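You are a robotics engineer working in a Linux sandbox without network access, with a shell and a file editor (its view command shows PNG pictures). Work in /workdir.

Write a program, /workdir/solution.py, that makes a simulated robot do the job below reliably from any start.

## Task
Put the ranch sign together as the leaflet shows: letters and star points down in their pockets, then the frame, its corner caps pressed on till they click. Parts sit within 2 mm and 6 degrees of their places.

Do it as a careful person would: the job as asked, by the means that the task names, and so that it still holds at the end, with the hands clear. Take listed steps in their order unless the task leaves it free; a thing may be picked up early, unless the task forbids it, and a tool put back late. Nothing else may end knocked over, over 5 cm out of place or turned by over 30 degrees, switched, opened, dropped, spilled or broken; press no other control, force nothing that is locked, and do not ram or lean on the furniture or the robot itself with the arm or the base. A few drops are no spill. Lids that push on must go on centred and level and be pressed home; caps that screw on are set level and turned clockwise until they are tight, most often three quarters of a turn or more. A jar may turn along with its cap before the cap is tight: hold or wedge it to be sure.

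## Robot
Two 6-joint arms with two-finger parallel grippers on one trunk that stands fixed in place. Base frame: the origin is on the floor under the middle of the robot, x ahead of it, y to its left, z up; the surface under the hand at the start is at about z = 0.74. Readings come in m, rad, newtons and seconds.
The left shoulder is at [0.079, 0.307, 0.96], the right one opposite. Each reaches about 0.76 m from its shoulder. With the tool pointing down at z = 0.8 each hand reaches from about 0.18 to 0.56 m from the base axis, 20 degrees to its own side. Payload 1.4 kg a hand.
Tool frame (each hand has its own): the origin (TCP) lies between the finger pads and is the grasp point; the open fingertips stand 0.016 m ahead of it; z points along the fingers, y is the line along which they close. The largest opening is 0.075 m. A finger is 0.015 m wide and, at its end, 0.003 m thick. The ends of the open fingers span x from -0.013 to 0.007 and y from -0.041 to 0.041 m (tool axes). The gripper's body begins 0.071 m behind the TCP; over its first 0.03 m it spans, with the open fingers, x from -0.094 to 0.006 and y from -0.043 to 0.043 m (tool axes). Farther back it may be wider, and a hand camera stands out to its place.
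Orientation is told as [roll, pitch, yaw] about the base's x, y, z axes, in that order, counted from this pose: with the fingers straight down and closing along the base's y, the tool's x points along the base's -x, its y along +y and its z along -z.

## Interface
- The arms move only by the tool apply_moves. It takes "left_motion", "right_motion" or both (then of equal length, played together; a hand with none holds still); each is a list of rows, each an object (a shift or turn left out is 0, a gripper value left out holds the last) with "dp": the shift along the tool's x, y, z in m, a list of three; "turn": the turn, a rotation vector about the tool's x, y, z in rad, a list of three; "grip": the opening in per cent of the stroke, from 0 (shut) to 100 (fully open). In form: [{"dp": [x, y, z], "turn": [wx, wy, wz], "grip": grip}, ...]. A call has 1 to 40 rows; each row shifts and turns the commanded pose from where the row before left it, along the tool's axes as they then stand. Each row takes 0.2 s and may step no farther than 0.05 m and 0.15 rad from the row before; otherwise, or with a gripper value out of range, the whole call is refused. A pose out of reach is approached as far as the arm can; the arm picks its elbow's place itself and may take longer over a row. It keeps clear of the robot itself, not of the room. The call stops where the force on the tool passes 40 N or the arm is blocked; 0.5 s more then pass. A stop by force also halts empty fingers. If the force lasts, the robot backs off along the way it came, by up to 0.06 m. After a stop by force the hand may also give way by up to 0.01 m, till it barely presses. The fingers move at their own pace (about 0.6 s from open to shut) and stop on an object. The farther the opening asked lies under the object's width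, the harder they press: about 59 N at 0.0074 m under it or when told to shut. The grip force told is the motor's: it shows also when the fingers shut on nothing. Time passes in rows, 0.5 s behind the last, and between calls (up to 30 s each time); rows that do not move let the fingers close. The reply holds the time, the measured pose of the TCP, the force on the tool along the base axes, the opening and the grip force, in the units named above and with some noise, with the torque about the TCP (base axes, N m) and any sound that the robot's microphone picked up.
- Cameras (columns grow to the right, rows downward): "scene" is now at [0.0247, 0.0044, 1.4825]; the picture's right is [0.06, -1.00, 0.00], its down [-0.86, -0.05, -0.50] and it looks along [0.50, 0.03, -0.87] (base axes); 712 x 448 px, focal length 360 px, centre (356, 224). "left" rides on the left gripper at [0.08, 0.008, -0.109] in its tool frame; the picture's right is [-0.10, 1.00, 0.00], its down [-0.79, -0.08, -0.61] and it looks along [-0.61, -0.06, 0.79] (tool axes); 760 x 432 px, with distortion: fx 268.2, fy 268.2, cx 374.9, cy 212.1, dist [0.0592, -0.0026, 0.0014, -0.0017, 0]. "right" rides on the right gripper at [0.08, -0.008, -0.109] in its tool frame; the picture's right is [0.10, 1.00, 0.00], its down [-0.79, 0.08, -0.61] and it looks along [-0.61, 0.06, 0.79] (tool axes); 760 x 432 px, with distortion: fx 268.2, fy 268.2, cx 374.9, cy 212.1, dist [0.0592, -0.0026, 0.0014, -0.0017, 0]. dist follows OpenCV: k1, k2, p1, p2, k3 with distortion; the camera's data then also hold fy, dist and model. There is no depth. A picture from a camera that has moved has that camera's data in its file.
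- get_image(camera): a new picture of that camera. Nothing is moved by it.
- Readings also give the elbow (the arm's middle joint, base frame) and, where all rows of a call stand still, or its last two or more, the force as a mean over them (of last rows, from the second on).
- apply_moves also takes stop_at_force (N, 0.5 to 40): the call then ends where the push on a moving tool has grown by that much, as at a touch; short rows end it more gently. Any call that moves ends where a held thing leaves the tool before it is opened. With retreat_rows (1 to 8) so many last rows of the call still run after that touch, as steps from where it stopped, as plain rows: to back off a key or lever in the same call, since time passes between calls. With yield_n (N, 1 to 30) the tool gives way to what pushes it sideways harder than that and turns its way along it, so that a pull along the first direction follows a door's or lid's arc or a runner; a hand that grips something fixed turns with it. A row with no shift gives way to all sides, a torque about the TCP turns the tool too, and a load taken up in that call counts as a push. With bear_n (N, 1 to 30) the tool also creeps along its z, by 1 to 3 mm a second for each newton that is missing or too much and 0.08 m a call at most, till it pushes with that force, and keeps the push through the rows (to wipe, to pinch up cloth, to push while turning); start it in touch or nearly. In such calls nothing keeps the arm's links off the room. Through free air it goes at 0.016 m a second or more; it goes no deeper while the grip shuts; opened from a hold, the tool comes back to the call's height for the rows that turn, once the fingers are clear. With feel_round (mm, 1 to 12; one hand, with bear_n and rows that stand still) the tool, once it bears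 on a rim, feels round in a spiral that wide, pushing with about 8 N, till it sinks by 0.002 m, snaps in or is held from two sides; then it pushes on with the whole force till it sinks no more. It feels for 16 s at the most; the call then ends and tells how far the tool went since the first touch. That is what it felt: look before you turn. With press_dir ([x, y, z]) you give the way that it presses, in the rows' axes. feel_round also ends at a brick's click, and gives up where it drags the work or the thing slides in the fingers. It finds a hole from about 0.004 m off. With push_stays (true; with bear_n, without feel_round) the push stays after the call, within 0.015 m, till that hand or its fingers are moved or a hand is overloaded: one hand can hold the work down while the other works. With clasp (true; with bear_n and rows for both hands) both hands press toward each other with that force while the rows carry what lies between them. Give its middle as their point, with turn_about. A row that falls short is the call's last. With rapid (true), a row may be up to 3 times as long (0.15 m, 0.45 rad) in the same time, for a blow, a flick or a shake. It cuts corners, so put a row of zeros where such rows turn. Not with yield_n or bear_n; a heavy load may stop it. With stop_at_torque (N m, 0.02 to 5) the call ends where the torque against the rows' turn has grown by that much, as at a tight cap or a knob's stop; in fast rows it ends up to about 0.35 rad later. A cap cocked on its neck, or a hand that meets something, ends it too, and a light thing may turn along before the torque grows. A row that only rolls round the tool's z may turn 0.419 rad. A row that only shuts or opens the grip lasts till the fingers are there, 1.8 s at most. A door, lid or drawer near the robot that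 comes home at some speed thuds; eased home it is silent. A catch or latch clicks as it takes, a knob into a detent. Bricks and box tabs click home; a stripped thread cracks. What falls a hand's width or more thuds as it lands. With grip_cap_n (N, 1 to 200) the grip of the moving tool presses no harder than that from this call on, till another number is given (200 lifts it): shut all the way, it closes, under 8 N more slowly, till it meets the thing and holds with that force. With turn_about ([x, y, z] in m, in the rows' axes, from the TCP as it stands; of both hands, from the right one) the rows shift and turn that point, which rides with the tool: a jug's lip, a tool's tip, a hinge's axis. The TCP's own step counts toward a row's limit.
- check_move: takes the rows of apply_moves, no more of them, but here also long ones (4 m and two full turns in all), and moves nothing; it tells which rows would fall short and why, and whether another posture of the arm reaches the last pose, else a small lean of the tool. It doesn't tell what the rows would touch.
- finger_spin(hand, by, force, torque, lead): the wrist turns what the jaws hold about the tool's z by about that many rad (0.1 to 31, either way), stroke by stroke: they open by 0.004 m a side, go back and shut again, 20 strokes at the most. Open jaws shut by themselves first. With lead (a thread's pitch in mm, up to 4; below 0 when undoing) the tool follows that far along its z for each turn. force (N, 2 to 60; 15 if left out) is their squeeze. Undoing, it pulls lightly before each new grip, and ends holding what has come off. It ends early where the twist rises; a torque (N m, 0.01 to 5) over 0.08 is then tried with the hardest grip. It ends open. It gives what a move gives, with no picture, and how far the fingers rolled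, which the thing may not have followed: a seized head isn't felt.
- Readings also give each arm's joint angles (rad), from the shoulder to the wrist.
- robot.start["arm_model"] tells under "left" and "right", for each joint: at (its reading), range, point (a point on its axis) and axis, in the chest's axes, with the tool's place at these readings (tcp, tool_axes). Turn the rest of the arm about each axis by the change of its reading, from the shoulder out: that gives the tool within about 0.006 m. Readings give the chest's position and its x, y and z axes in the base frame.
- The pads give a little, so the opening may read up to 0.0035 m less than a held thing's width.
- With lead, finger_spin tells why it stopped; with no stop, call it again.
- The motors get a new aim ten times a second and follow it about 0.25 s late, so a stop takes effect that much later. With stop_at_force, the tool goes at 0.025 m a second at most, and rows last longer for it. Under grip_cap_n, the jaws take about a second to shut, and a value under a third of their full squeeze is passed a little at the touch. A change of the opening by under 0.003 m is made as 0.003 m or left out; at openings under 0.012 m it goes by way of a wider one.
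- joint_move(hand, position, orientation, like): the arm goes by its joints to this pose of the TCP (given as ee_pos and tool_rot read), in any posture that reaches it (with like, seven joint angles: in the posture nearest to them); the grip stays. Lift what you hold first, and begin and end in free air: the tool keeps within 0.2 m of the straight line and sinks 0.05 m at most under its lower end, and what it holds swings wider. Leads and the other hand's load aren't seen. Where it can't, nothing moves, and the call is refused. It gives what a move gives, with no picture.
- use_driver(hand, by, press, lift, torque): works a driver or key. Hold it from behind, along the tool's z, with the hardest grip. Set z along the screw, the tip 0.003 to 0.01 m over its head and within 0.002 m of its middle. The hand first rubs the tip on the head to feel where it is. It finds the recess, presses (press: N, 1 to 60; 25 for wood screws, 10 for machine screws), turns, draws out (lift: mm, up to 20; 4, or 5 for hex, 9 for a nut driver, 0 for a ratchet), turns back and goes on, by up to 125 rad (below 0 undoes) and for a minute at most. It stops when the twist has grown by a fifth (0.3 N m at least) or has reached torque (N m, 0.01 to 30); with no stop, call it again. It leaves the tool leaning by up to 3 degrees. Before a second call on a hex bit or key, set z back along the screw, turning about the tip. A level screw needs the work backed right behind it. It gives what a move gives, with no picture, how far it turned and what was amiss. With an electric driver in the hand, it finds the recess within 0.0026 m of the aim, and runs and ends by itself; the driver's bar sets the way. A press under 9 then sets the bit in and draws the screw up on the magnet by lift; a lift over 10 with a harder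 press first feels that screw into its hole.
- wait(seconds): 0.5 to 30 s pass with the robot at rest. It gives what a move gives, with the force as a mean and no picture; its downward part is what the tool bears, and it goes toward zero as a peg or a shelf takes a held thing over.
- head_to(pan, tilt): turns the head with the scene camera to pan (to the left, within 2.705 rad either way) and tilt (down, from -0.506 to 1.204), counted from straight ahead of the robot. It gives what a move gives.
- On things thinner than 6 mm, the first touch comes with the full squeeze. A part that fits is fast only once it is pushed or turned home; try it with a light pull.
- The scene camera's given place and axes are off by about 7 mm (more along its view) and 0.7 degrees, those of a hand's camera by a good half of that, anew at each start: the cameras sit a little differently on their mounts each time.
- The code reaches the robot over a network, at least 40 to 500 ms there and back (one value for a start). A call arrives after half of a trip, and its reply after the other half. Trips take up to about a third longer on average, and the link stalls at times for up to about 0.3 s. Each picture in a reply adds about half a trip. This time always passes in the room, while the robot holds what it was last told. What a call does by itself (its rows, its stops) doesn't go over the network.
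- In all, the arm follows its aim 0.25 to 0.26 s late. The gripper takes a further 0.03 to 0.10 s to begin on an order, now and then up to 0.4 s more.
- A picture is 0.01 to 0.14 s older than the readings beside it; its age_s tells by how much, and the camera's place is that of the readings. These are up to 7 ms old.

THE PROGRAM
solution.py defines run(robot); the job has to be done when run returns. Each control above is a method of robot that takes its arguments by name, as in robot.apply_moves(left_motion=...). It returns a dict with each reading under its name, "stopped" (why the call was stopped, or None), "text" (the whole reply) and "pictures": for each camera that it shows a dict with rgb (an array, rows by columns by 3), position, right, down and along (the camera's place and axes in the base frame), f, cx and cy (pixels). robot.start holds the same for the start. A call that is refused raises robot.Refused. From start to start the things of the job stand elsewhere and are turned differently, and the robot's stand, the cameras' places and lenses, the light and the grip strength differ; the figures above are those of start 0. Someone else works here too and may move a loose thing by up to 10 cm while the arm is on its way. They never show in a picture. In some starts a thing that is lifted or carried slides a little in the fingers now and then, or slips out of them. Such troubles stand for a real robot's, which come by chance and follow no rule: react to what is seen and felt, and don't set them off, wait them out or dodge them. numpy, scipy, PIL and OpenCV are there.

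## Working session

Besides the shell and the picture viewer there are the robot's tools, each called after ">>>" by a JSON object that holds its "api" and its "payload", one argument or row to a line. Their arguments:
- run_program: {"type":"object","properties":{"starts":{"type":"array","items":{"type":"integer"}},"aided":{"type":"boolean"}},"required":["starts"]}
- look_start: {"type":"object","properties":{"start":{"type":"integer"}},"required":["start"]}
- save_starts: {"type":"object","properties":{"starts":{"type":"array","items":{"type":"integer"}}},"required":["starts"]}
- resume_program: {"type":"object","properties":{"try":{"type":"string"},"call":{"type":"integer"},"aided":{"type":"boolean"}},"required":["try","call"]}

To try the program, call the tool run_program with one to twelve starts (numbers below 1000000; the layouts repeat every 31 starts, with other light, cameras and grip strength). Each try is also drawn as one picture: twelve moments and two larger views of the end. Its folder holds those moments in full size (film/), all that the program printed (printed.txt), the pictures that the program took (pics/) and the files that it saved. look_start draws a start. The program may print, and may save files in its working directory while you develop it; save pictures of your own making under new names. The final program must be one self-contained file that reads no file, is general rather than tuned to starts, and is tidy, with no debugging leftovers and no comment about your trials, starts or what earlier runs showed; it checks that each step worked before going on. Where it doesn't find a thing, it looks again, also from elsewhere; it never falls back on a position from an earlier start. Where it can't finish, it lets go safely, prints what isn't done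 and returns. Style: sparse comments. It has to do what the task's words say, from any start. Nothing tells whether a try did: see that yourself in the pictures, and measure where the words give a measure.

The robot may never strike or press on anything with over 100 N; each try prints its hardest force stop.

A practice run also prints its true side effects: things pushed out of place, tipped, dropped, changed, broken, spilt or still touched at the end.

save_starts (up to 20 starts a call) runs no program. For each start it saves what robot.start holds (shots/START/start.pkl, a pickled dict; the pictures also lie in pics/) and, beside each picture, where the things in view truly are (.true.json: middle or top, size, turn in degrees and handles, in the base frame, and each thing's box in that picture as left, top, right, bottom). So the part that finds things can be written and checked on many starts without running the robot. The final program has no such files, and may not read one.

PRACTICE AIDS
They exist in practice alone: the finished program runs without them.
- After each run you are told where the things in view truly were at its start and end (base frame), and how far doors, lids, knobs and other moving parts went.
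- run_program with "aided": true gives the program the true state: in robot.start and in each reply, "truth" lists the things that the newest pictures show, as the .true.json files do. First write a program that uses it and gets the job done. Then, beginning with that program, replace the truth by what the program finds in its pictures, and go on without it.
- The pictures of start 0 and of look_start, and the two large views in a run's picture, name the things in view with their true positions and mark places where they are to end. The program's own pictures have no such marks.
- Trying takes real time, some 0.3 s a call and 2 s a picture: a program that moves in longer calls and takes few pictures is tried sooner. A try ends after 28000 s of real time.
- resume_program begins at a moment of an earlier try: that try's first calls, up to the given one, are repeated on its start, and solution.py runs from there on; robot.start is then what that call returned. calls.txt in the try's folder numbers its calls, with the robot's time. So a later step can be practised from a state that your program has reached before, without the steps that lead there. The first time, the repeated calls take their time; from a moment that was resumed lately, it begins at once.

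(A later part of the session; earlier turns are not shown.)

>>> {"api": "run_program", "payload": {
  "starts": [50,42,48],
  "aided": true
}}

```text
start 50: the program ran to its end; ended at 357 s after 158 calls; force stops 0; side effects: none; picture: runs/016_start50/film.png
truly, at the start (base frame, m): wooden r letter middle [0.59, -0.415, 0.749], turned 103.0 degrees; wooden a letter middle [0.32, 0.049, 0.749], turned -20.0 degrees; wooden n letter middle [0.702, -0.354, 0.749], turned -173.0 degrees; wooden c letter middle [0.36, -0.239, 0.749], turned 168.0 degrees; wooden h letter middle [0.363, -0.323, 0.749], turned 145.0 degrees; star point middle [0.367, -0.422, 0.751], turned 29.0 degrees; star point middle [0.468, -0.246, 0.751], turned 94.0 degrees; star point middle [0.487, -0.526, 0.751], turned -82.0 degrees; star point middle [0.784, -0.192, 0.751], turned 7.0 degrees; star point middle [0.664, -0.483, 0.751], turned -84.0 degrees; short frame rail middle [0.422, 0.257, 0.748], turned -12.0 degrees; long frame rail middle [0.527, 0.361, 0.748], turned 0.0 degrees; short frame rail middle [0.6, 0.48, 0.748], turned -175.0 degrees; long frame rail middle [0.451, 0.409, 0.748], turned -1.0 degrees; corner cap middle [0.551, -0.234, 0.748], turned -173.0 degrees; corner cap middle [0.744, -0.286, 0.748], turned 175.0 degrees
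truly, at the end (base frame, m): wooden r letter middle [0.59, -0.415, 0.749], turned 103.0 degrees; wooden a letter middle [0.32, 0.049, 0.749], turned -20.0 degrees; wooden n letter middle [0.702, -0.354, 0.749], turned -173.0 degrees; wooden c letter middle [0.36, -0.239, 0.749], turned 168.0 degrees; wooden h letter middle [0.363, -0.323, 0.749], turned 145.0 degrees; star point middle [0.491, 0.016, 0.764], turned 54.0 degrees; star point middle [0.491, -0.018, 0.764], turned 126.0 degrees; star point middle [0.543, -0.001, 0.764], turned -90.0 degrees; star point middle [0.766, -0.19, 0.748], turned 81.0 degrees; star point middle [0.523, 0.026, 0.764], turned -18.0 degrees; short frame rail middle [0.422, 0.257, 0.748], turned -12.0 degrees; long frame rail middle [0.527, 0.361, 0.748], turned 0.0 degrees; short frame rail middle [0.6, 0.48, 0.748], turned -175.0 degrees; long frame rail middle [0.451, 0.409, 0.748], turned -1.0 degrees; corner cap middle [0.551, -0.234, 0.748], turned -173.0 degrees; corner cap middle [0.744, -0.286, 0.748], turned 175.0 degrees

start 42: the program ran to its end; ended at 367 s after 130 calls; force stops 0; side effects: none; picture: runs/016_start42/film.png
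truly, at the start (base frame, m): wooden r letter middle [0.546, -0.386, 0.749], turned -33.0 degrees; wooden a letter middle [0.588, -0.223, 0.749], turned 168.0 degrees; wooden n letter middle [0.473, -0.147, 0.749], turned -78.0 degrees; wooden c letter middle [0.307, 0.016, 0.749], turned -134.0 degrees; wooden h letter middle [0.423, -0.311, 0.749], turned -6.0 degrees; star point middle [0.311, -0.151, 0.751], turned 157.0 degrees; star point middle [0.419, -0.38, 0.751], turned 144.0 degrees; star point middle [0.789, -0.166, 0.751], turned 101.0 degrees; star point middle [0.345, -0.261, 0.751], turned 131.0 degrees; star point middle [0.631, -0.294, 0.751], turned -135.0 degrees; short frame rail middle [0.5, 0.322, 0.748], turned -7.0 degrees; long frame rail middle [0.563, 0.598, 0.748], turned -11.0 degrees; short frame rail middle [0.55, 0.411, 0.748], turned -176.0 degrees; long frame rail middle [0.601, 0.5, 0.748], turned -3.0 degrees; corner cap middle [0.359, -0.142, 0.748], turned 74.0 degrees; corner cap middle [0.564, -0.143, 0.748], turned 17.0 degrees
truly, at the end (base frame, m): wooden r letter middle [0.546, -0.386, 0.749], turned -33.0 degrees; wooden a letter middle [0.588, -0.223, 0.749], turned 168.0 degrees; wooden n letter middle [0.473, -0.147, 0.749], turned -78.0 degrees; wooden c letter middle [0.307, 0.016, 0.749], turned -134.0 degrees; wooden h letter middle [0.423, -0.311, 0.749], turned -6.0 degrees; star point middle [0.426, 0.045, 0.766], turned -26.0 degrees; star point middle [0.419, -0.38, 0.751], turned 144.0 degrees; star point middle [0.789, -0.166, 0.751], turned 101.0 degrees; star point middle [0.345, -0.261, 0.751], turned 131.0 degrees; star point middle [0.631, -0.294, 0.751], turned -135.0 degrees; short frame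 rail middle [0.5, 0.322, 0.748], turned -7.0 degrees; long frame rail middle [0.563, 0.598, 0.748], turned -11.0 degrees; short frame rail middle [0.55, 0.411, 0.748], turned -176.0 degrees; long frame rail middle [0.601, 0.5, 0.748], turned -3.0 degrees; corner cap middle [0.359, -0.142, 0.748], turned 74.0 degrees; corner cap middle [0.564, -0.143, 0.748], turned 17.0 degrees

start 48: the program ran to its end; ended at 433 s after 199 calls; force stops 0; side effects: none; picture: runs/016_start48/film.png
truly, at the start (base frame, m): wooden r letter middle [0.413, -0.201, 0.749], turned -149.0 degrees; wooden a letter middle [0.524, -0.052, 0.749], turned -113.0 degrees; wooden n letter middle [0.314, -0.131, 0.749], turned 165.0 degrees; wooden c letter middle [0.306, 0.011, 0.749], turned 98.0 degrees; wooden h letter middle [0.565, -0.198, 0.749], turned -77.0 degrees; star point middle [0.43, -0.119, 0.751], turned 177.0 degrees; star point middle [0.381, -0.295, 0.751], turned -139.0 degrees; star point middle [0.31, -0.066, 0.751], turned -70.0 degrees; star point middle [0.376, -0.076, 0.751], turned -8.0 degrees; star point middle [0.725, 0.011, 0.751], turned -114.0 degrees; short frame rail middle [0.492, 0.476, 0.748], turned -175.0 degrees; long frame rail middle [0.555, 0.539, 0.748], turned -177.0 degrees; short frame rail middle [0.464, 0.704, 0.748], turned 24.0 degrees; long frame rail middle [0.492, 0.596, 0.748], turned 3.0 degrees; corner cap middle [0.594, -0.04, 0.748], turned 39.0 degrees; corner cap middle [0.562, -0.309, 0.748], turned 82.0 degrees
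truly, at the end (base frame, m): wooden r letter middle [0.413, -0.201, 0.749], turned -149.0 degrees; wooden a letter middle [0.524, -0.052, 0.749], turned -113.0 degrees; wooden n letter middle [0.314, -0.131, 0.749], turned 165.0 degrees; wooden c letter middle [0.306, 0.011, 0.749], turned 98.0 degrees; wooden h letter middle [0.565, -0.198, 0.749], turned -77.0 degrees; star point middle [0.543, 0.2, 0.764], turned -90.0 degrees; star point middle [0.523, 0.172, 0.764], turned -162.0 degrees; star point middle [0.488, 0.218, 0.768], turned 48.0 degrees; star point middle [0.523, 0.227, 0.764], turned -18.0 degrees; star point middle [0.491, 0.183, 0.764], turned 126.0 degrees; short frame rail middle [0.492, 0.476, 0.748], turned -175.0 degrees; long frame rail middle [0.555, 0.539, 0.748], turned -177.0 degrees; short frame rail middle [0.464, 0.704, 0.748], turned 24.0 degrees; long frame rail middle [0.492, 0.596, 0.748], turned 3.0 degrees; corner cap middle [0.594, -0.04, 0.748], turned 39.0 degrees; corner cap middle [0.562, -0.309, 0.748], turned 82.0 degrees
```

```bash
cd /workdir/runs; cut -c1-250 016_start50/out.txt | head -70; echo; cut -c1-250 016_start42/out.txt | head -30
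```

```text
look [0.496 0.003] 18 2 True []
3 star point right lean 28 to 3 #6 b0.90/1114 d15.1 #8 b0.89/1299 d2.1 #10 b0.84/780 d1.7 #12 b0.91/1013 d2.1 calibrated right 4
#14 b0.85/515 d2.3 p0.04/9 [0. 0. 0.] p0.03/7 [0. 0. 0.] 
TROUBLE the part isn't where it was
look [0.496 0.003] 18 2 True []
24 star point right lean 28 to 3 #18 b0.91/973 d1.0 p0.80/196 [ 0.4 -0.5 1.4] #20 p0.65/168 [-0.3 -0.2 -0.2] miss [-1.5 -0.4 0.4] w-0.9 w-1.7 
  try 0 #24 b0.88/1048 d2.4 h0.54|0.55 [-2.1 -0.2 2.5 -0.2 -1.3 0.5] end [ 1.7 -3. -0.7 -0.7 0.1 0.2] HOME
#28 b0.89/1160 d0.9 s0.75/176 rise 0.1   LEFT True TRUTH z0.764 tilt 0
49 star point right lean 28 to 2 #30 b0.00/0 p0.75/183 [-0.3 -0.9 -1.1] #32 p0.76/201 [ 0.1 -0.2 -0.2] miss [-1.5 -0.9 0.3] w-0.9 w-1.7 
  try 0 #36 b0.88/1251 d1.7 h0.41|0.42 [-1.1 -0.2 1.7 -0.2 -1.3 0.2] end [ 1.8 -0.9 -0.8 -0.6 -0.2 -0. ] HOME
#40 b0.86/1188 d1.3 s0.69/159 rise -0.1   LEFT True TRUTH z0.764 tilt 0
75 star point right lean 35 to 1 #42 b0.00/0 p0.75/185 [ 1.1 -1.6 -0.8] #44 p0.52/140 [0.3 0.1 0. ] miss [-2.9 -0.4 -0.4] miss [ 1.2 1.1 -0.5] w-0.9 w-1.7 
  try 0 (via 21 0 ) #49 b0.73/881 d1.0 h0.79 [-2.2 -0.3 2.5 -0.5 0.4 -0.5] end [ 0.5 1.6 0.5 0.1 -0.3 -0. ] HOME
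#53 b0.81/1032 d0.8 s0.77/164 rise 0.1   LEFT True TRUTH z0.764 tilt 0
102 star point right lean 28 to 0 #55 b0.00/0 p0.76/182 [ 1. -3.8 1.2] #57 p0.71/192 [-0.1 0.2 0.2] miss [-1.7 -1.5 -0.4] miss [-0.3 2.2 -0.7] miss [ 0.5 -1.4 0.3] w-0.9 w-1.7 
  try 0 #63 b0.71/665 d1.0 h0.51|0.53 [-4.1 -0.2 2.5 -0.7 1. -0.4] end [-0.7 1.4 -0.8 0.2 -0. 0.1] HOME
#67 b0.76/847 d1.3 s0.75/155 rise 0.1   LEFT True TRUTH z0.764 tilt 0
129 DRAG star point right 63 [ 0.799 -0.188] (via 21 0 ) #69 b0.00/0 p0.96/277 [-1.5 3.3 -0.3] over [-0.668 1.028 11.546] on [-1.603 0.987 -4.37 ] #73 off [-59.916 -5.764 -22.53 ]
#75 look [0.496 0.003] 18 2 True []
149 DRAG star point right 56 [ 0.783 -0.186] #80 b0.00/0 p0.30/83 [0. 0. 0.] p0.30/84 [0. 0. 0.] 
TROUBLE! the part isn't where it was
look [0.496 0.003] 18 2 True []
160 DRAG star point right 56 [ 0.783 -0.186] #84 b0.00/0 p0.27/76 [0. 0. 0.] p0.26/75 [0. 0. 0.] 
TROUBLE! the part isn't where it was
look [0.496 0.003] 18 2 True []
170 DRAG star point right 56 [ 0.783 -0.186] #88 b0.00/0 p0.26/74 [0. 0. 0.] p0.27/76 [0. 0. 0.] 
TROUBLE! the part isn't where it was
look [0.496 0.003] 18 2 True []
180 DRAG star point right 56 [ 0.783 -0.186] #92 b0.00/0 p0.24/70 [0. 0. 0.] p0.25/72 [0. 0. 0.] 
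TROUBLE! the part isn't where it was
look [0.496 0.003] 18 2 True []
190 DRAG star point right 56 [ 0.783 -0.186] #96 b0.00/0 p0.28/78 [0. 0. 0.] p0.27/75 [0. 0. 0.] 
TROUBLE! the part isn't where it was
look [0.496 0.003] 18 2 True []
200 DRAG star point right 56 [ 0.783 -0.186] #100 b0.00/0 p0.26/74 [0. 0. 0.] p0.28/72 [0. 0. 0.] 
TROUBLE! the part isn't where it was
look [0.496 0.003] 18 2 True []
211 DRAG star point right 56 [ 0.783 -0.186] #104 b0.00/0 p0.28/73 [0. 0. 0.] p0.28/74 [0. 0. 0.] 
TROUBLE! the part isn't where it was
look [0.496 0.003] 18 2 True []
221 DRAG star point right 56 [ 0.783 -0.186] #108 b0.00/0 p0.27/77 [0. 0. 0.] p0.27/77 [0. 0. 0.] 
TROUBLE! the part isn't where it was
look [0.496 0.003] 18 2 True []
232 DRAG star point right 56 [ 0.783 -0.186] #112 b0.00/0 p0.28/80 [0. 0. 0.] p0.27/77 [0. 0. 0.] 
TROUBLE! the part isn't where it was
look [0.496 0.003] 18 2 True []
242 DRAG star point right 56 [ 0.783 -0.186] #116 b0.00/0 p0.29/76 [0. 0. 0.] p0.29/80 [0. 0. 0.] 
TROUBLE! the part isn't where it was
look [0.496 0.003] 18 2 True []
253 DRAG star point right 56 [ 0.783 -0.186] #120 b0.00/0 p0.27/76 [0. 0. 0.] p0.26/74 [0. 0. 0.] 
TROUBLE! the part isn't where it was
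look [0.496 0.003] 18 2 True []
262 DRAG star point right 56 [ 0.783 -0.186] #124 b0.00/0 p0.26/75 [0. 0. 0.] p0.25/72 [0. 0. 0.] 
TROUBLE! the part isn't where it was
look [0.496 0.003] 18 2 True []
273 DRAG star point right 56 [ 0.783 -0.186] #128 b0.00/0 p0.26/74 [0. 0. 0.] p0.28/72 [0. 0. 0.] 
TROUBLE! the part isn't where it was
look [0.496 0.003] 18 2 True []
283 DRAG star point right 56 [ 0.783 -0.186] #132 b0.00/0 p0.28/71 [0. 0. 0.] p0.28/71 [0. 0. 0.] 
TROUBLE! the part isn't where it was
look [0.496 0.003] 18 2 True []
294 DRAG star point right 56 [ 0.783 -0.186] #136 b0.00/0 p0.27/77 [0. 0. 0.] p0.26/75 [0. 0. 0.] 
TROUBLE! the part isn't where it was
look [0.496 0.003] 18 2 True []
304 DRAG star point right 56 [ 0.783 -0.186] #140 b0.00/0 p0.26/74 [0. 0. 0.] p0.26/74 [0. 0. 0.] 
TROUBLE! the part isn't where it was
look [0.496 0.003] 18 2 True []
315 DRAG star point right 56 [ 0.783 -0.186] #144 b0.00/0 p0.26/74 [0. 0. 0.] p0.26/74 [0. 0. 0.] 
TROUBLE! the part isn't where it was
look [0.496 0.003] 18 2 True []

look [0.49 0.093] 18 2 True []
5 star point left lean 0 to 1 #6 b0.89/1104 d10.1 #8 b0.87/1245 d1.9 #10 b0.89/867 d1.9 #12 b0.90/1025 d1.5 calibrated left 4
#14 b0.82/233 d3.5 p0.87/194 [ 0.4 -1.3 -0.7] #16 p0.74/209 [ 0. -0.1 -0. ] miss [-0.8 1.4 -2. ] miss [-1.5 0.7 -0.7] w-1.0 w-1.4 
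  try 0 STOP stopped in row 24 (left hand): the held thing left the tool; the commanded pose is now the measured one

TROUBLE stopped in row 24 (left hand): the held thing left the tool; the commanded pose is now the measured one
look [0.49 0.093] 18 2 True [('star point', 0.65)]
47 star point left lean 0 to 3 #24 b0.89/1158 d1.0 p0.23/46 [0. 0. 0.] p0.23/46 [0. 0. 0.] 
TROUBLE the part isn't where it was
look [0.49 0.093] 18 2 True [('star point', 0.66)]
60 star point left lean 0 to 1 #28 b0.87/923 d0.4 p0.20/41 [0. 0. 0.] p0.20/40 [0. 0. 0.] 
TROUBLE the part isn't where it was
look [0.49 0.093] 18 2 True [('star point', 0.64)]
72 star point left lean 10 to 1 #32 b0.81/881 d1.0 p0.26/59 [0. 0. 0.] p0.26/59 [0. 0. 0.] 
TROUBLE the part isn't where it was
look [0.49 0.093] 18 2 True [('star point', 0.65)]
83 star point left lean 10 to 3 #36 b0.84/1127 d0.6 p0.20/46 [0. 0. 0.] p0.21/47 [0. 0. 0.] 
TROUBLE the part isn't where it was
look [0.49 0.093] 18 2 True [('star point', 0.65)]
96 star point left lean 20 to 0 #40 b0.86/1075 d1.1 p0.20/52 [0. 0. 0.] p0.21/54 [0. 0. 0.] 
TROUBLE the part isn't where it was
look [0.49 0.093] 18 2 True [('star point', 0.65)]
107 star point left lean 20 to 0 #44 b0.85/1191 d0.3 p0.19/43 [0. 0. 0.] p0.17/31 [0. 0. 0.] 
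TROUBLE the part isn't where it was
look [0.49 0.093] 18 2 True [('star point', 0.66)]
120 star point left lean 0 to 3 #48 b0.89/1154 d0.5 p0.23/47 [0. 0. 0.] p0.25/50 [0. 0. 0.] 
TROUBLE the part isn't where it was
look [0.49 0.093] 18 2 True [('star point', 0.66)]
132 star point left lean 0 to 1 #52 b0.87/935 d0.4 p0.21/43 [0. 0. 0.] p0.21/43 [0. 0. 0.] 
TROUBLE the part isn't where it was
```

```bash
cd /workdir/runs; cut -c1-250 016_start48/out.txt | head -90
```

```text
look [0.474 0.199] 18 2 True []
4 star point left lean 10 to 1 #6 b0.89/1097 d9.7 #8 b0.89/1280 d1.0 #10 b0.88/901 d2.1 #12 b0.91/1064 d0.8 calibrated left 4
#14 b0.00/0 p0.92/212 [-1.7 -6.9 0.4] #16 p0.89/262 [-0.5 -0.2 0.1] miss [-1.9 0.8 -3.7] miss [1.6 1.2 1. ] miss [ 0.7 -3.2 0.4] miss [-0.3 2.3 -0.4] w-0.9 w-1.5 
  try 0 #23 b0.86/861 d1.4 h0.73 [ 4.3 -0.2 -3. 0.4 -2.8 0.1] end [ 0.6 -1.7 -0.5 -0.2 -0. 0.1] HOME
#27 b0.88/1028 d2.3 s0.90/198 rise 0.8   LEFT True TRUTH z0.764 tilt 0
47 star point left lean 10 to 2 #29 b0.00/0 p0.71/163 [ 0.2 -6.8 -2.1] #31 p0.51/147 [ 0.3 -0.6 -0.2] miss [-0.9 0.7 0.3] w-0.9 w-1.5 
  try 0 #35 b0.80/1075 d0.6 h0.75 [ 2.3 -0.2 -2.4 -0.2 -2.9 0.5] end [ 1.5 0.2 3.1 -0.1 -0.3 0.3] HOME
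#39 b0.80/1087 d0.7 s0.36/86 rise -1.0   LEFT True TRUTH z0.768 tilt 18
75 star point left lean 28 to 0 #41 b0.00/0 p0.73/166 [ 4.9 7.3 -1.9] #43 p0.72/194 [ 0.2 -0.2 0.1] miss [-1.8 0.7 -1.7] miss [ 2.2 0.4 -0.4] miss [-2.7 0.6 -1.3] miss [ 3.2 -1.5 3.9] 
TROUBLE the fingers don't get down round the part
look [0.474 0.199] 18 2 True []
91 star point left lean 35 to 0 #50 b0.00/0 p0.76/176 [ 4.5 6.9 -2.1] #52 p0.55/147 [ 0. -0.4 0.3] miss [ 1.3 -0.7 -0. ] w-1.1 w-1.5 
  try 0 #56 b0.67/590 d1.3 h0.73 [-0.3 -0.3 -0.9 0.3 -0.7 0.5] end [ 0.3 1.3 -1. 0.1 -0.2 0.2] HOME
#60 b0.77/822 d0.6 s0.85/178 rise 0.3   LEFT True TRUTH z0.764 tilt 0
120 star point right lean 0 to None #63 b0.91/819 d6.5 #65 b0.87/986 d2.3 #67 b0.79/799 d2.5 #69 b0.80/1165 d2.2 calibrated right 4
#71 b0.00/0 p0.83/181 [-0.1 -0.5 4.2] #73 p0.82/215 [-0.5 -1.4 0.3] miss [-0.4 -3.6 -0.4] miss [-1.9 0.5 -1.3] miss [ 2.1 -1. 1.4] miss [0.3 1.2 1.4] w-0.9 w-1.5 
#80 b0.83/912 d2.6 h0.68 [-2.1 0.3 2.9 1.4 -1.2 0.2] down [-0.4 0.3 0. 0.2 0.3 0.1]
161 star point left lean 0 to 4 #86 b0.90/872 d1.1 p0.75/156 [ 0.6 -0.1 0.3] #88 p0.84/230 [-0.1 0.1 0.1] miss [-0.4 -0.8 -0. ] w-0.9 w-1.5 
  try 0 #92 b0.72/1137 d1.5 h0.61|0.64 [ 0.3 -0.5 0.4 -0.5 -1.1 -0.5] end [ 0.9 3.4 -0.7 0.7 -0.2 0.2] HOME
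#96 b0.71/1044 d2.2 s0.71/145 rise 1.3   LEFT True TRUTH z0.764 tilt 0
192 DRAG star point left 56 [0.718 0.014] (via 21 0 ) #98 b0.00/0 p0.88/215 [ 1.6 -0.9 -0.6] over [-0.605 1.509 8.617] on [ 0.733 0.073 -1.656] #102 off [-47.343 16.902 1.31 ]
#104 (via 21 0 ) look [0.474 0.199] 18 2 True []
215 DRAG star point left 40 [0.684 0.032] (via 21 0 ) #109 b0.57/212 d5.5 p0.75/174 [ 2.9 -5.7 -1. ] over [ 0.036 2.43 10.629] on [-1.948 2.74 -4.849] #113 off [-54.172 29.984 -18.254]
#115 look [0.474 0.199] 18 2 True []
240 DRAG star point left 40 [0.682 0.034] (via 21 0 ) #120 b0.55/209 d3.8 p0.69/160 [ 2.3 -6.1 -0.3] over [-0.538 0.901 14.755] on [-2.537 0.304 -5.802] #124 off [-51.549 26.676 -17.651]
#126 look [0.474 0.199] 18 2 True []
264 star point left lean 46 to None (via 21 0 ) #131 b0.00/0 p0.77/209 [ 7.2 -7.2 1.3] #133 p0.12/15 [0. 0. 0.] 
TROUBLE the part isn't between the fingers
(via 21 0 ) look [0.474 0.199] 18 2 True []
279 star point left lean 46 to None (via 21 0 ) #137 b0.00/0 p0.79/215 [ 7. -6.5 1.3] #139 p0.00/0 [0. 0. 0.] 
TROUBLE the part isn't between the fingers
(via 21 0 ) look [0.474 0.199] 18 2 True []
294 star point left lean 46 to None (via 21 0 ) #143 b0.00/0 p0.78/210 [ 6.5 -5.6 1.5] #145 p0.10/12 [0. 0. 0.] 
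TROUBLE the part isn't between the fingers
(via 21 0 ) look [0.474 0.199] 18 2 True []
309 star point left lean 46 to None (via 21 0 ) #149 b0.00/0 p0.79/216 [ 6.4 -5.4 1.4] #151 p0.11/14 [0. 0. 0.] 
TROUBLE the part isn't between the fingers
(via 21 0 ) look [0.474 0.199] 18 2 True []
324 star point left lean 46 to None (via 21 0 ) #155 b0.00/0 p0.78/212 [ 6.3 -5. 1.3] #157 p0.09/11 [0. 0. 0.] 
TROUBLE the part isn't between the fingers
(via 21 0 ) look [0.474 0.199] 18 2 True []
340 star point left lean 46 to None (via 21 0 ) #161 b0.00/0 p0.77/210 [ 5.9 -4. 1.4] #163 p0.11/14 [0. 0. 0.] 
TROUBLE the part isn't between the fingers
(via 21 0 ) look [0.474 0.199] 18 2 True []
355 star point left lean 46 to None (via 21 0 ) #167 b0.59/93 d2.2 p0.84/248 [ 2.6 -5.2 1.1] #169 p0.26/59 [0. 0. 0.] 
TROUBLE the part isn't between the fingers
(via 21 0 ) look [0.474 0.199] 18 2 True []
371 star point left lean 46 to None (via 21 0 ) #173 b0.00/0 p0.89/266 [ 3.5 -6.9 0.5] #175 p0.56/122 [0.3 0.6 0.3] miss [-1.7 0.4 -0.8] w-0.8 w-1.3 
(via 21 0 ) #179 b0.59/636 d0.9 h0.63|0.64 [-3.6 -0.5 2.4 -0.3 1.6 0.1] down [ 1. 0.1 0.2 0.2 -0.3 -0.1]
394 star point left lean 10 to 3 #184 b0.71/809 d2.4 p0.84/195 [ 0.3 0.6 -1. ] #186 p0.86/231 [-0. -0. -0.1] miss [-2. 0.4 0.3] miss [-0.3 1.7 0.2] w-0.8 w-1.3 
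  try 0 #191 b0.74/1005 d2.1 h0.66 [ 0.2 -0.3 0.8 0.7 -1.8 0.1] end [-0.3 -1.3 0.2 -2.9 1.7 0.6] HOME
#195 b0.74/1197 d1.0 s0.90/225 rise 0.8   LEFT True TRUTH z0.764 tilt 0
#197 b0.82/1387 d0.6 s0.83/116 rise 0.5 s0.45/82 rise 2.3 s0.73/93 rise 1.4 s0.86/133 rise 0.9 s0.82/152 rise 1.0 inspected star point 5 5
(resync [17.8 10.6 -2.6 1.1 -2.8 -2.2] )

real 438 cpu 40 clock 433.2
```

```bash
cd /workdir; wc -l src/*.py; cat src/i_job.py
```

```text
   97 src/a_geom.py
   72 src/b_mesh.py
  118 src/c_parts.py
  221 src/d_view.py
  315 src/e_arm.py
  198 src/f_bench.py
  223 src/g_survey.py
  333 src/h_plan.py
  327 src/i_job.py
 1904 total


# ---------------------------------------------------------------- the job

STAGES = (LETTER_KINDS, [STAR], [SHORT], [LONG], [CAP])
PARKS = {"left": tool((0.28, 0.49, 1.08), 0.72, 0.7), "right": tool((0.33, -0.39, 1.08), -0.32, 0.7)}
STILL = (0, 0, 0)


class Job:
    def __init__(self, robot):
        self.link = Link(robot)
        self.arms = [Arm(self.link, side) for side in PARKS]
        self.bench, self.busy, self.last = None, None, None
        self.ready, self.sour = set(), Counter()

    def move_to(self, arm, T, opening=None):
        arm.travel(T, self.bench.blocks(arm.held), opening)

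    def park(self):
        if self.busy:
            self.move_to(self.busy, PARKS[self.busy.side])
        self.busy = None

    def look(self):
        """Finds the loose parts anew with the head's camera."""
        self.park()
        hands = [apply(arm.at, HAND_POINTS + HAND_OPENS * arm.width) for arm in self.arms]
        survey = Survey(self.link.picture("scene"), self.bench, hands)
        if survey.camera is None:
            raise Trouble("the board isn't in sight")
        bench = self.bench = survey.bench
        found = survey.loose_parts()
        bench.parts = [p for p in bench.parts if p.place is not None] + found
        bench.others = survey.obstacles(found)
        note('look', bench.board[:2, 3], len(bench.parts), len(bench.others), bool(bench.leaflet), [(p.kind.name, round(float(p.score), 2)) for p in found if p.score < 0.75])  #DEV

    def use(self, arm):
        """Lets this arm work; the first time, it looks at the board from several sides to learn where it is."""
        if self.busy is not arm:
            self.park()
        self.busy = arm
        if arm in self.ready:
            return
        way = (self.bench.board[:3, 3] - arm.body.shoulder)[:2]
        far, heading, seen = norm(way), np.arctan2(way[1], way[0]), 0
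        for k, (short, most, z, turn, lean) in enumerate(((0.12, 0.42, 0.89, 0, 0), (0.05, 0.47, 0.84, 0.7, 0),
                                                          (0.05, 0.47, 0.84, -0.7, 0), (0, 0.58, 0.83, 0, 0.55))):
            spot = arm.body.shoulder[:2] + way / far * np.clip(far - short, 0.27, most)
            self.move_to(arm, tool((*spot, z), heading + turn * arm.sign, lean))
            sight = Sight(self.bench, arm)
            if k == 0:
                sight.own_hand()
            seen += sight.board(8)
        note('calibrated', arm.side, seen)  #DEV
        if seen < 3:
            raise Trouble("the hand's camera doesn't find the board")
        self.ready.add(arm)

    def find(self, arm, part, T, opening):
        """Goes above the tool pose T and finds the part there."""
        self.move_to(arm, shift(z=RISE) @ T, opening)
        sight = Sight(self.bench, arm)
        sight.board(1)
        start = part.T
        for loose in (5, 12):
            turn = bool(part.kind.period) * loose * 0.025 / max(part.kind.radius, 0.025) + 0.01
            arm.body.mark(start, spread(loose, loose, 0, 0, 0, turn))
            if sight.lying(part):
                return
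        raise Trouble("the part isn't where it was")

    def take(self, move):
        arm, part, grasp = move.arm, move.part, move.grasp
        part.T = move.start
        gap = room(self.bench.blocks(part), np.array([part.T @ grasp.T]), grasp.width + 0.008)[0]
        self.find(arm, part, part.T @ grasp.T, grasp.width + np.clip(0.006 + 2 * gap, 0.005, 0.014))
        arm.go(part.T @ grasp.T)
        if not Sight(self.bench, arm).lying(part) and part.kind is not CAP:
            raise Trouble("the part isn't between the fingers")
        if arm.land(part.T @ grasp.T, apply(inv(grasp.T), grasp.pinch)) > 0.004:
            raise Trouble("the fingers don't get down round the part")
        for force in (12, 200):
            arm.grip(0, force)
            note('w%.1f' % ((arm.width - grasp.width) * 1e3), end=' ')  #DEV
            if not -0.004 < arm.width - grasp.width < (0.002 if force > 12 else 0.005):
                arm.grip(grasp.width + 0.01)
                raise Trouble("the fingers didn't close on the part")
        note()  #DEV
        arm.held, arm.grasp = part, grasp.squeezed(inv(arm.at) @ part.T)
        arm.taken, self.link.clicked = arm.grasp, False

    def hover(self, arm, T):
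        """Brings the held part to T and measures it and the board from there."""
        T = T @ inv(arm.grasp)
        if norm((arm.at - T)[:2, 3]) < 0.02:
            arm.go(shift(z=T[2, 3] - arm.at[2, 3]) @ arm.at, 0.01)
            arm.go(T)
        else:
            self.move_to(arm, T)
        if arm.width < 0.012:
            raise Trouble("the part has left the fingers")
        sight = Sight(self.bench, arm)
        sight.board()
        sight.in_hand()

    def let_go(self, arm, T, spare):
        part, arm.held = arm.held, None
        part.T = T
        arm.grip(arm.width + spare)
        arm.go(shift(z=RISE) @ arm.at, 0.012)

    def set_down(self, arm, T):
        self.hover(arm, shift(z=0.012) @ T)
        down, middle = shift(z=-0.001) @ T @ inv(arm.grasp), arm.grasp[:3, 3]
        arm.work([(4, down, STILL, middle), (3, down, (0, 0, -2.5), middle)])
        note('down', mmdeg(inv(T) @ arm.at @ arm.grasp))  #DEV
        self.let_go(arm, level(arm.at @ arm.grasp, T[2, 3]), 0.009)

    def seat(self, arm, goal, entry):
        """Dips one corner into the pocket, slides it home, lays the part level and wiggles it down."""
        back, corner, middle = inv(arm.grasp), apply(arm.grasp, entry.point), arm.grasp[:3, 3]
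        axes = goal[:3, :3] @ np.array([-entry.across, -entry.along, (0, 0, -1), np.cross(entry.across, (0, 0, 1))]).T
        home = (0, 0, -POCKET, 0)
        steps = [(5, (1, 1, -1, 1), (0, 0, 0, 0), corner), (2, (1, 1, -1.2, 1), (0, 0, 2.5, 0), corner),
                 (4, (0, 1, -2.5, 1), (3, 0.5, 2.5, 0), corner), (4, (0, 0, -4, 1), (1.5, 3.5, 3, 0), corner),
                 (5, (0, 0, -POCKET, 0.4), (2, 2, 4, 0), corner), (3, home, (0, 0, 5, 0), middle)]
        steps += [(2, (*home, yaw), (a, 0, 6, b), middle)
                  for yaw, a, b in ((2, -2.5, 0), (-2, 0, 2.5), (-2, 2.5, 0), (2, 0, -2.5))]
        steps += [(3, home, (0, 0, 1, 0), middle)]
        arm.work([(rows, goal @ entry.pose(*state) @ back, axes @ force, point) for rows, state, force, point in steps])
        note('end', mmdeg(inv(goal) @ arm.at @ arm.grasp), end=' ')  #DEV
        return (arm.at @ arm.grasp - goal)[2, 3] < 0.0032

    def thread(self, arm, goal, entry):
        """Catches the pin with the part's near hole, then any other pin with its far hole, and sinks it."""
        back, mouth, span = inv(arm.grasp), apply(arm.grasp, entry.point), -2 * entry.point[0]
        axes, link = goal[:3, :3] * (entry.way, 1, -1), self.link

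        def play(steps, share=0.0):
            point = apply(arm.grasp, entry.point + (share * span, 0, 0))
            arm.work([(rows, goal @ entry.pose(*state) @ back, axes @ force, point) for rows, state, force in steps])
            note('(%.1f %.1f %.1f)' % tuple((apply(inv(goal) @ arm.at, mouth) - (entry.point[0], 0, entry.top)) * 1e3), end=' ')  #DEV
            return (apply(inv(goal) @ arm.at, mouth) - (0, 0, entry.top))[1:] / MM

        def wiggle(state, side, down, y=0.0):
            return [(1, state, (side * np.cos(a), side * np.sin(a) + y, down)) for a in np.arange(1, 9) * np.pi / 4]

        for y in (0, 2.2, -2.2):
            side, touch = play([(3, (-3.5, y, 4, 1), STILL)] * bool(y) + [(5, (-3.5, y, -2.5, 1), STILL)])
            y, low = y + 0.5 * (y - side), min(touch, 0) - 6
            level_off = (1.5, y, low, 0.4 * bool(span))
            steps = [(1, (-3.5, y, touch, 1), (0, 0, 1.8)), (6, (5, y, touch - 1.2, 1), (1.5, 0, 1.8)),
                     (4, level_off, (1.5, 0, 2.5))] + wiggle(level_off, 1.5, 2.5) + [(1, level_off, (0, 0, 1.5))]
            sunk = play(steps)[1]
            if sunk < min(touch - 3.2, -3.5) or sunk < -6 or link.clicked:
                break
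        else:
            play([(3, (0, 0, 3, 0.5), STILL)])
            return link.clicked
        if not span:
            for force in (12, 20, 28):
                if not link.clicked:
                    play([(4, (0, 0, -8.5, 0), (0, 0, force)), (1, (0, 0, -8.5, 0), (0, 0, force))])
            play([(3, (0, 0, -8.5, 0), (0, 0, 1))])
            if not link.clicked:
                play([(3, (0, 0, -4, 0), STILL)])
            return link.clicked
        end = (0, 0, -entry.depth, 0)
        outward = np.sign(axes[:, 1] @ (goal - self.bench.board)[:3, 3])
        for swing in (0.011, -0.015):
            play([(rows, (0, 0, -7, 0, k * swing / span), (0, 0, 1.5)) for rows, k in ((4, 0), (4, 1), (9, -1), (4, 0))], 0.3)
            play([(6, end, (0, 0, 1.5))] + 2 * wiggle(end, 3, 2.5, outward) + [(2, end, (0, 0, 1))], 0.3)
            off = inv(goal) @ arm.at @ arm.grasp
            note('end', mmdeg(off), end=' ')  #DEV
            if off[2, 3] < entry.top - entry.point[2] - entry.depth * MM + 0.0035:
                return True
        return False

    def fit_in(self, move):
        arm, part, goal = move.arm, move.part, move.end
        for k in range(3):
            entry = move.entries[k % len(move.entries)]
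            note('  try', ENTRIES[part.kind].index(entry), end=' ')  #DEV
            self.hover(arm, goal @ entry.hover)
            clicked = part.kind is CAP and self.link.clicked
            if clicked or (self.seat if isinstance(entry, Entry) else self.thread)(arm, goal, entry):
                note('HOME')  #DEV
                self.let_go(arm, goal, 0.005)
                part.place = move.place
                if part.kind is not CAP and not self.shows_home(arm, [part]):
                    self.inspect([part])
                note('  LEFT', part.place is not None, truth_of(part, goal))  #DEV
                return
            note('FAIL')  #DEV
        raise Trouble("the part doesn't go in")

    def shows_home(self, arm, parts):
        """Those of these placed parts that the hand's camera shows flat down in their places."""
        sight = Sight(self.bench, arm)
        arm.body.P[21:27, 21:27] += np.diag(spread(1, 1, 1, 0.3, 0.3, 0.3) ** 2)
        sight.board()
        home = []
        for part in parts:
            rise, part.shown = sight.rise(part)
            if rise < (0.003 if part.kind in (SHORT, LONG) else 0.0023):
                home.append(part)
        return home

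    def inspect(self, parts):
        """Looks at each end of these placed parts; what doesn't show home from two sides is loose again."""
        spots = [(p, apply(p.T, (x, 0, 0))) for p in parts
                 for x in ((-0.8 * p.kind.radius, 0.8 * p.kind.radius) if p.kind in (SHORT, LONG) else (0,))]
        doubted = []
        while spots:
            part, point = spots[0]
            arm, T = viewpoint(self.bench, self.arms, self.busy, point, [T for p, T in doubted if p is part])
            self.use(arm)
            self.move_to(arm, T, STROKE)
            near = [spot for spot in spots if norm(spot[1] - point) < 0.065]
            home = self.shows_home(arm, {p for p, _ in near})
            note('inspected', part.kind.name, len(home), len(near))  #DEV
            spots = [s for s in spots if not (s[0] in home and any(s is n for n in near))]
            if part not in home:
                doubted.append((part, T))
                if sum(p is part for p, _ in doubted) == 2:
                    note('LOOSE', part.kind.name, truth_of(part, part.T))  #DEV
                    part.T, part.place = part.shown, None
                    spots = [s for s in spots if s[0] is not part]

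    def put_down(self, move):
        """Gets rid of a part that is still in the hand."""
        arm, part = move.arm, move.part
        try:
            if arm.held and part.kind is CAP and self.link.clicked:
                part.place = move.place
                self.let_go(arm, move.end, 0.005)
            elif arm.held and arm.width > move.grasp.width - 0.005:
                spot = Planner(self.bench, self.arms, part, self.sour).refuge(arm, move.grasp)
                self.set_down(arm, move.start if spot is None else spot)
        except Trouble:
            arm.grip(move.grasp.width + 0.01)
        arm.held = None

    def carry(self, move):
        arm = move.arm
        note('%.0f' % self.link.now['clock'], move.part.kind.name, arm.side, 'lean', round(move.grasp.lean / DEG), 'to', move.place, end=' ')  #DEV
        try:
            self.use(arm)
            self.take(move)
            if move.place is None:
                self.set_down(arm, move.end)
            else:
                self.fit_in(move)
            self.last = move.part
        except Trouble as trouble:  #
            note('\nTROUBLE', trouble)  #DEV
            self.sour[arm, move.grasp] += 1
            self.put_down(move)
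            self.look()

    def draw(self, drag):
        arm, part, tip = drag.arm, drag.part, drag.point
        note('%.0f' % self.link.now['clock'], 'DRAG', part.kind.name, arm.side, round(tilt_of(drag.T @ pose(DOWN)) / DEG), part.T[:2, 3], end=' ')  #DEV
        self.use(arm)
        before = part.T
        self.find(arm, part, drag.T, 0)
        start = shift(*(part.T - before)[:3, 3]) @ drag.T
        arm.go(shift(z=0.012) @ start)
        arm.settle(shift(z=0.012) @ start)
        note('over', (apply(arm.at, tip) - apply(start, tip)) * 1e3, end=' ')  #DEV
        down = np.array([0, 0, -2.5])
        arm.work([(4, start, STILL, tip), (2, start, down, tip)])
        note('on', (apply(arm.at, tip) - apply(start, tip)) * 1e3, end=' ')  #DEV
        Sight(self.bench, arm)  #DEV
        arm.work([(14, drag.stroke @ start, down - 1.5 * drag.out, tip)])
        note('off', (apply(arm.at, tip) - apply(start, tip)) * 1e3)  #DEV
        Sight(self.bench, arm)  #DEV
        arm.go(shift(z=RISE) @ arm.at, 0.012)
        self.look()

    def advance(self, kinds):
        """Takes one step with the handiest loose part of these kinds."""
        parts = sorted(self.bench.loose(kinds), key=lambda p: (p is not self.last, KINDS.index(p.kind),
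                                                               norm((p.T - self.bench.board)[:2, 3])))
        for part in parts:
            move = Planner(self.bench, self.arms, part, self.sour).best()
            if move:
                return self.carry(move)
        for part in parts:
            drag = best_drag(self.bench, self.arms, part)
            if drag:
                return self.draw(drag)
        self.look()

    def complete(self, kinds):
        """Works till all parts of these kinds show home."""
        checked = False
        for _ in range(4 * len(self.bench.lacking(kinds)) + 6):
            try:
                if self.bench.lacking(kinds):
                    checked = False
                    self.advance(kinds)
                elif checked or kinds == [CAP]:
                    return True
                else:
                    self.inspect([p for kind in kinds for p in self.bench.placed(kind).values()])
                    checked = True
            except Trouble as trouble:  #
                note('\nTROUBLE!', trouble)  #DEV
                self.look()
        return False

    def run(self):
        for arm in self.arms:
            arm.jump(PARKS[arm.side])
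        self.link.call("head_to", pan=0.0, tilt=0.95)
        self.look()
        for kinds in dev_stages(STAGES):
            if not self.complete(kinds):
                note('UNFINISHED', kinds[0].name)  #DEV
                break
        self.park()


def run(robot):
    Job(robot).run()
```

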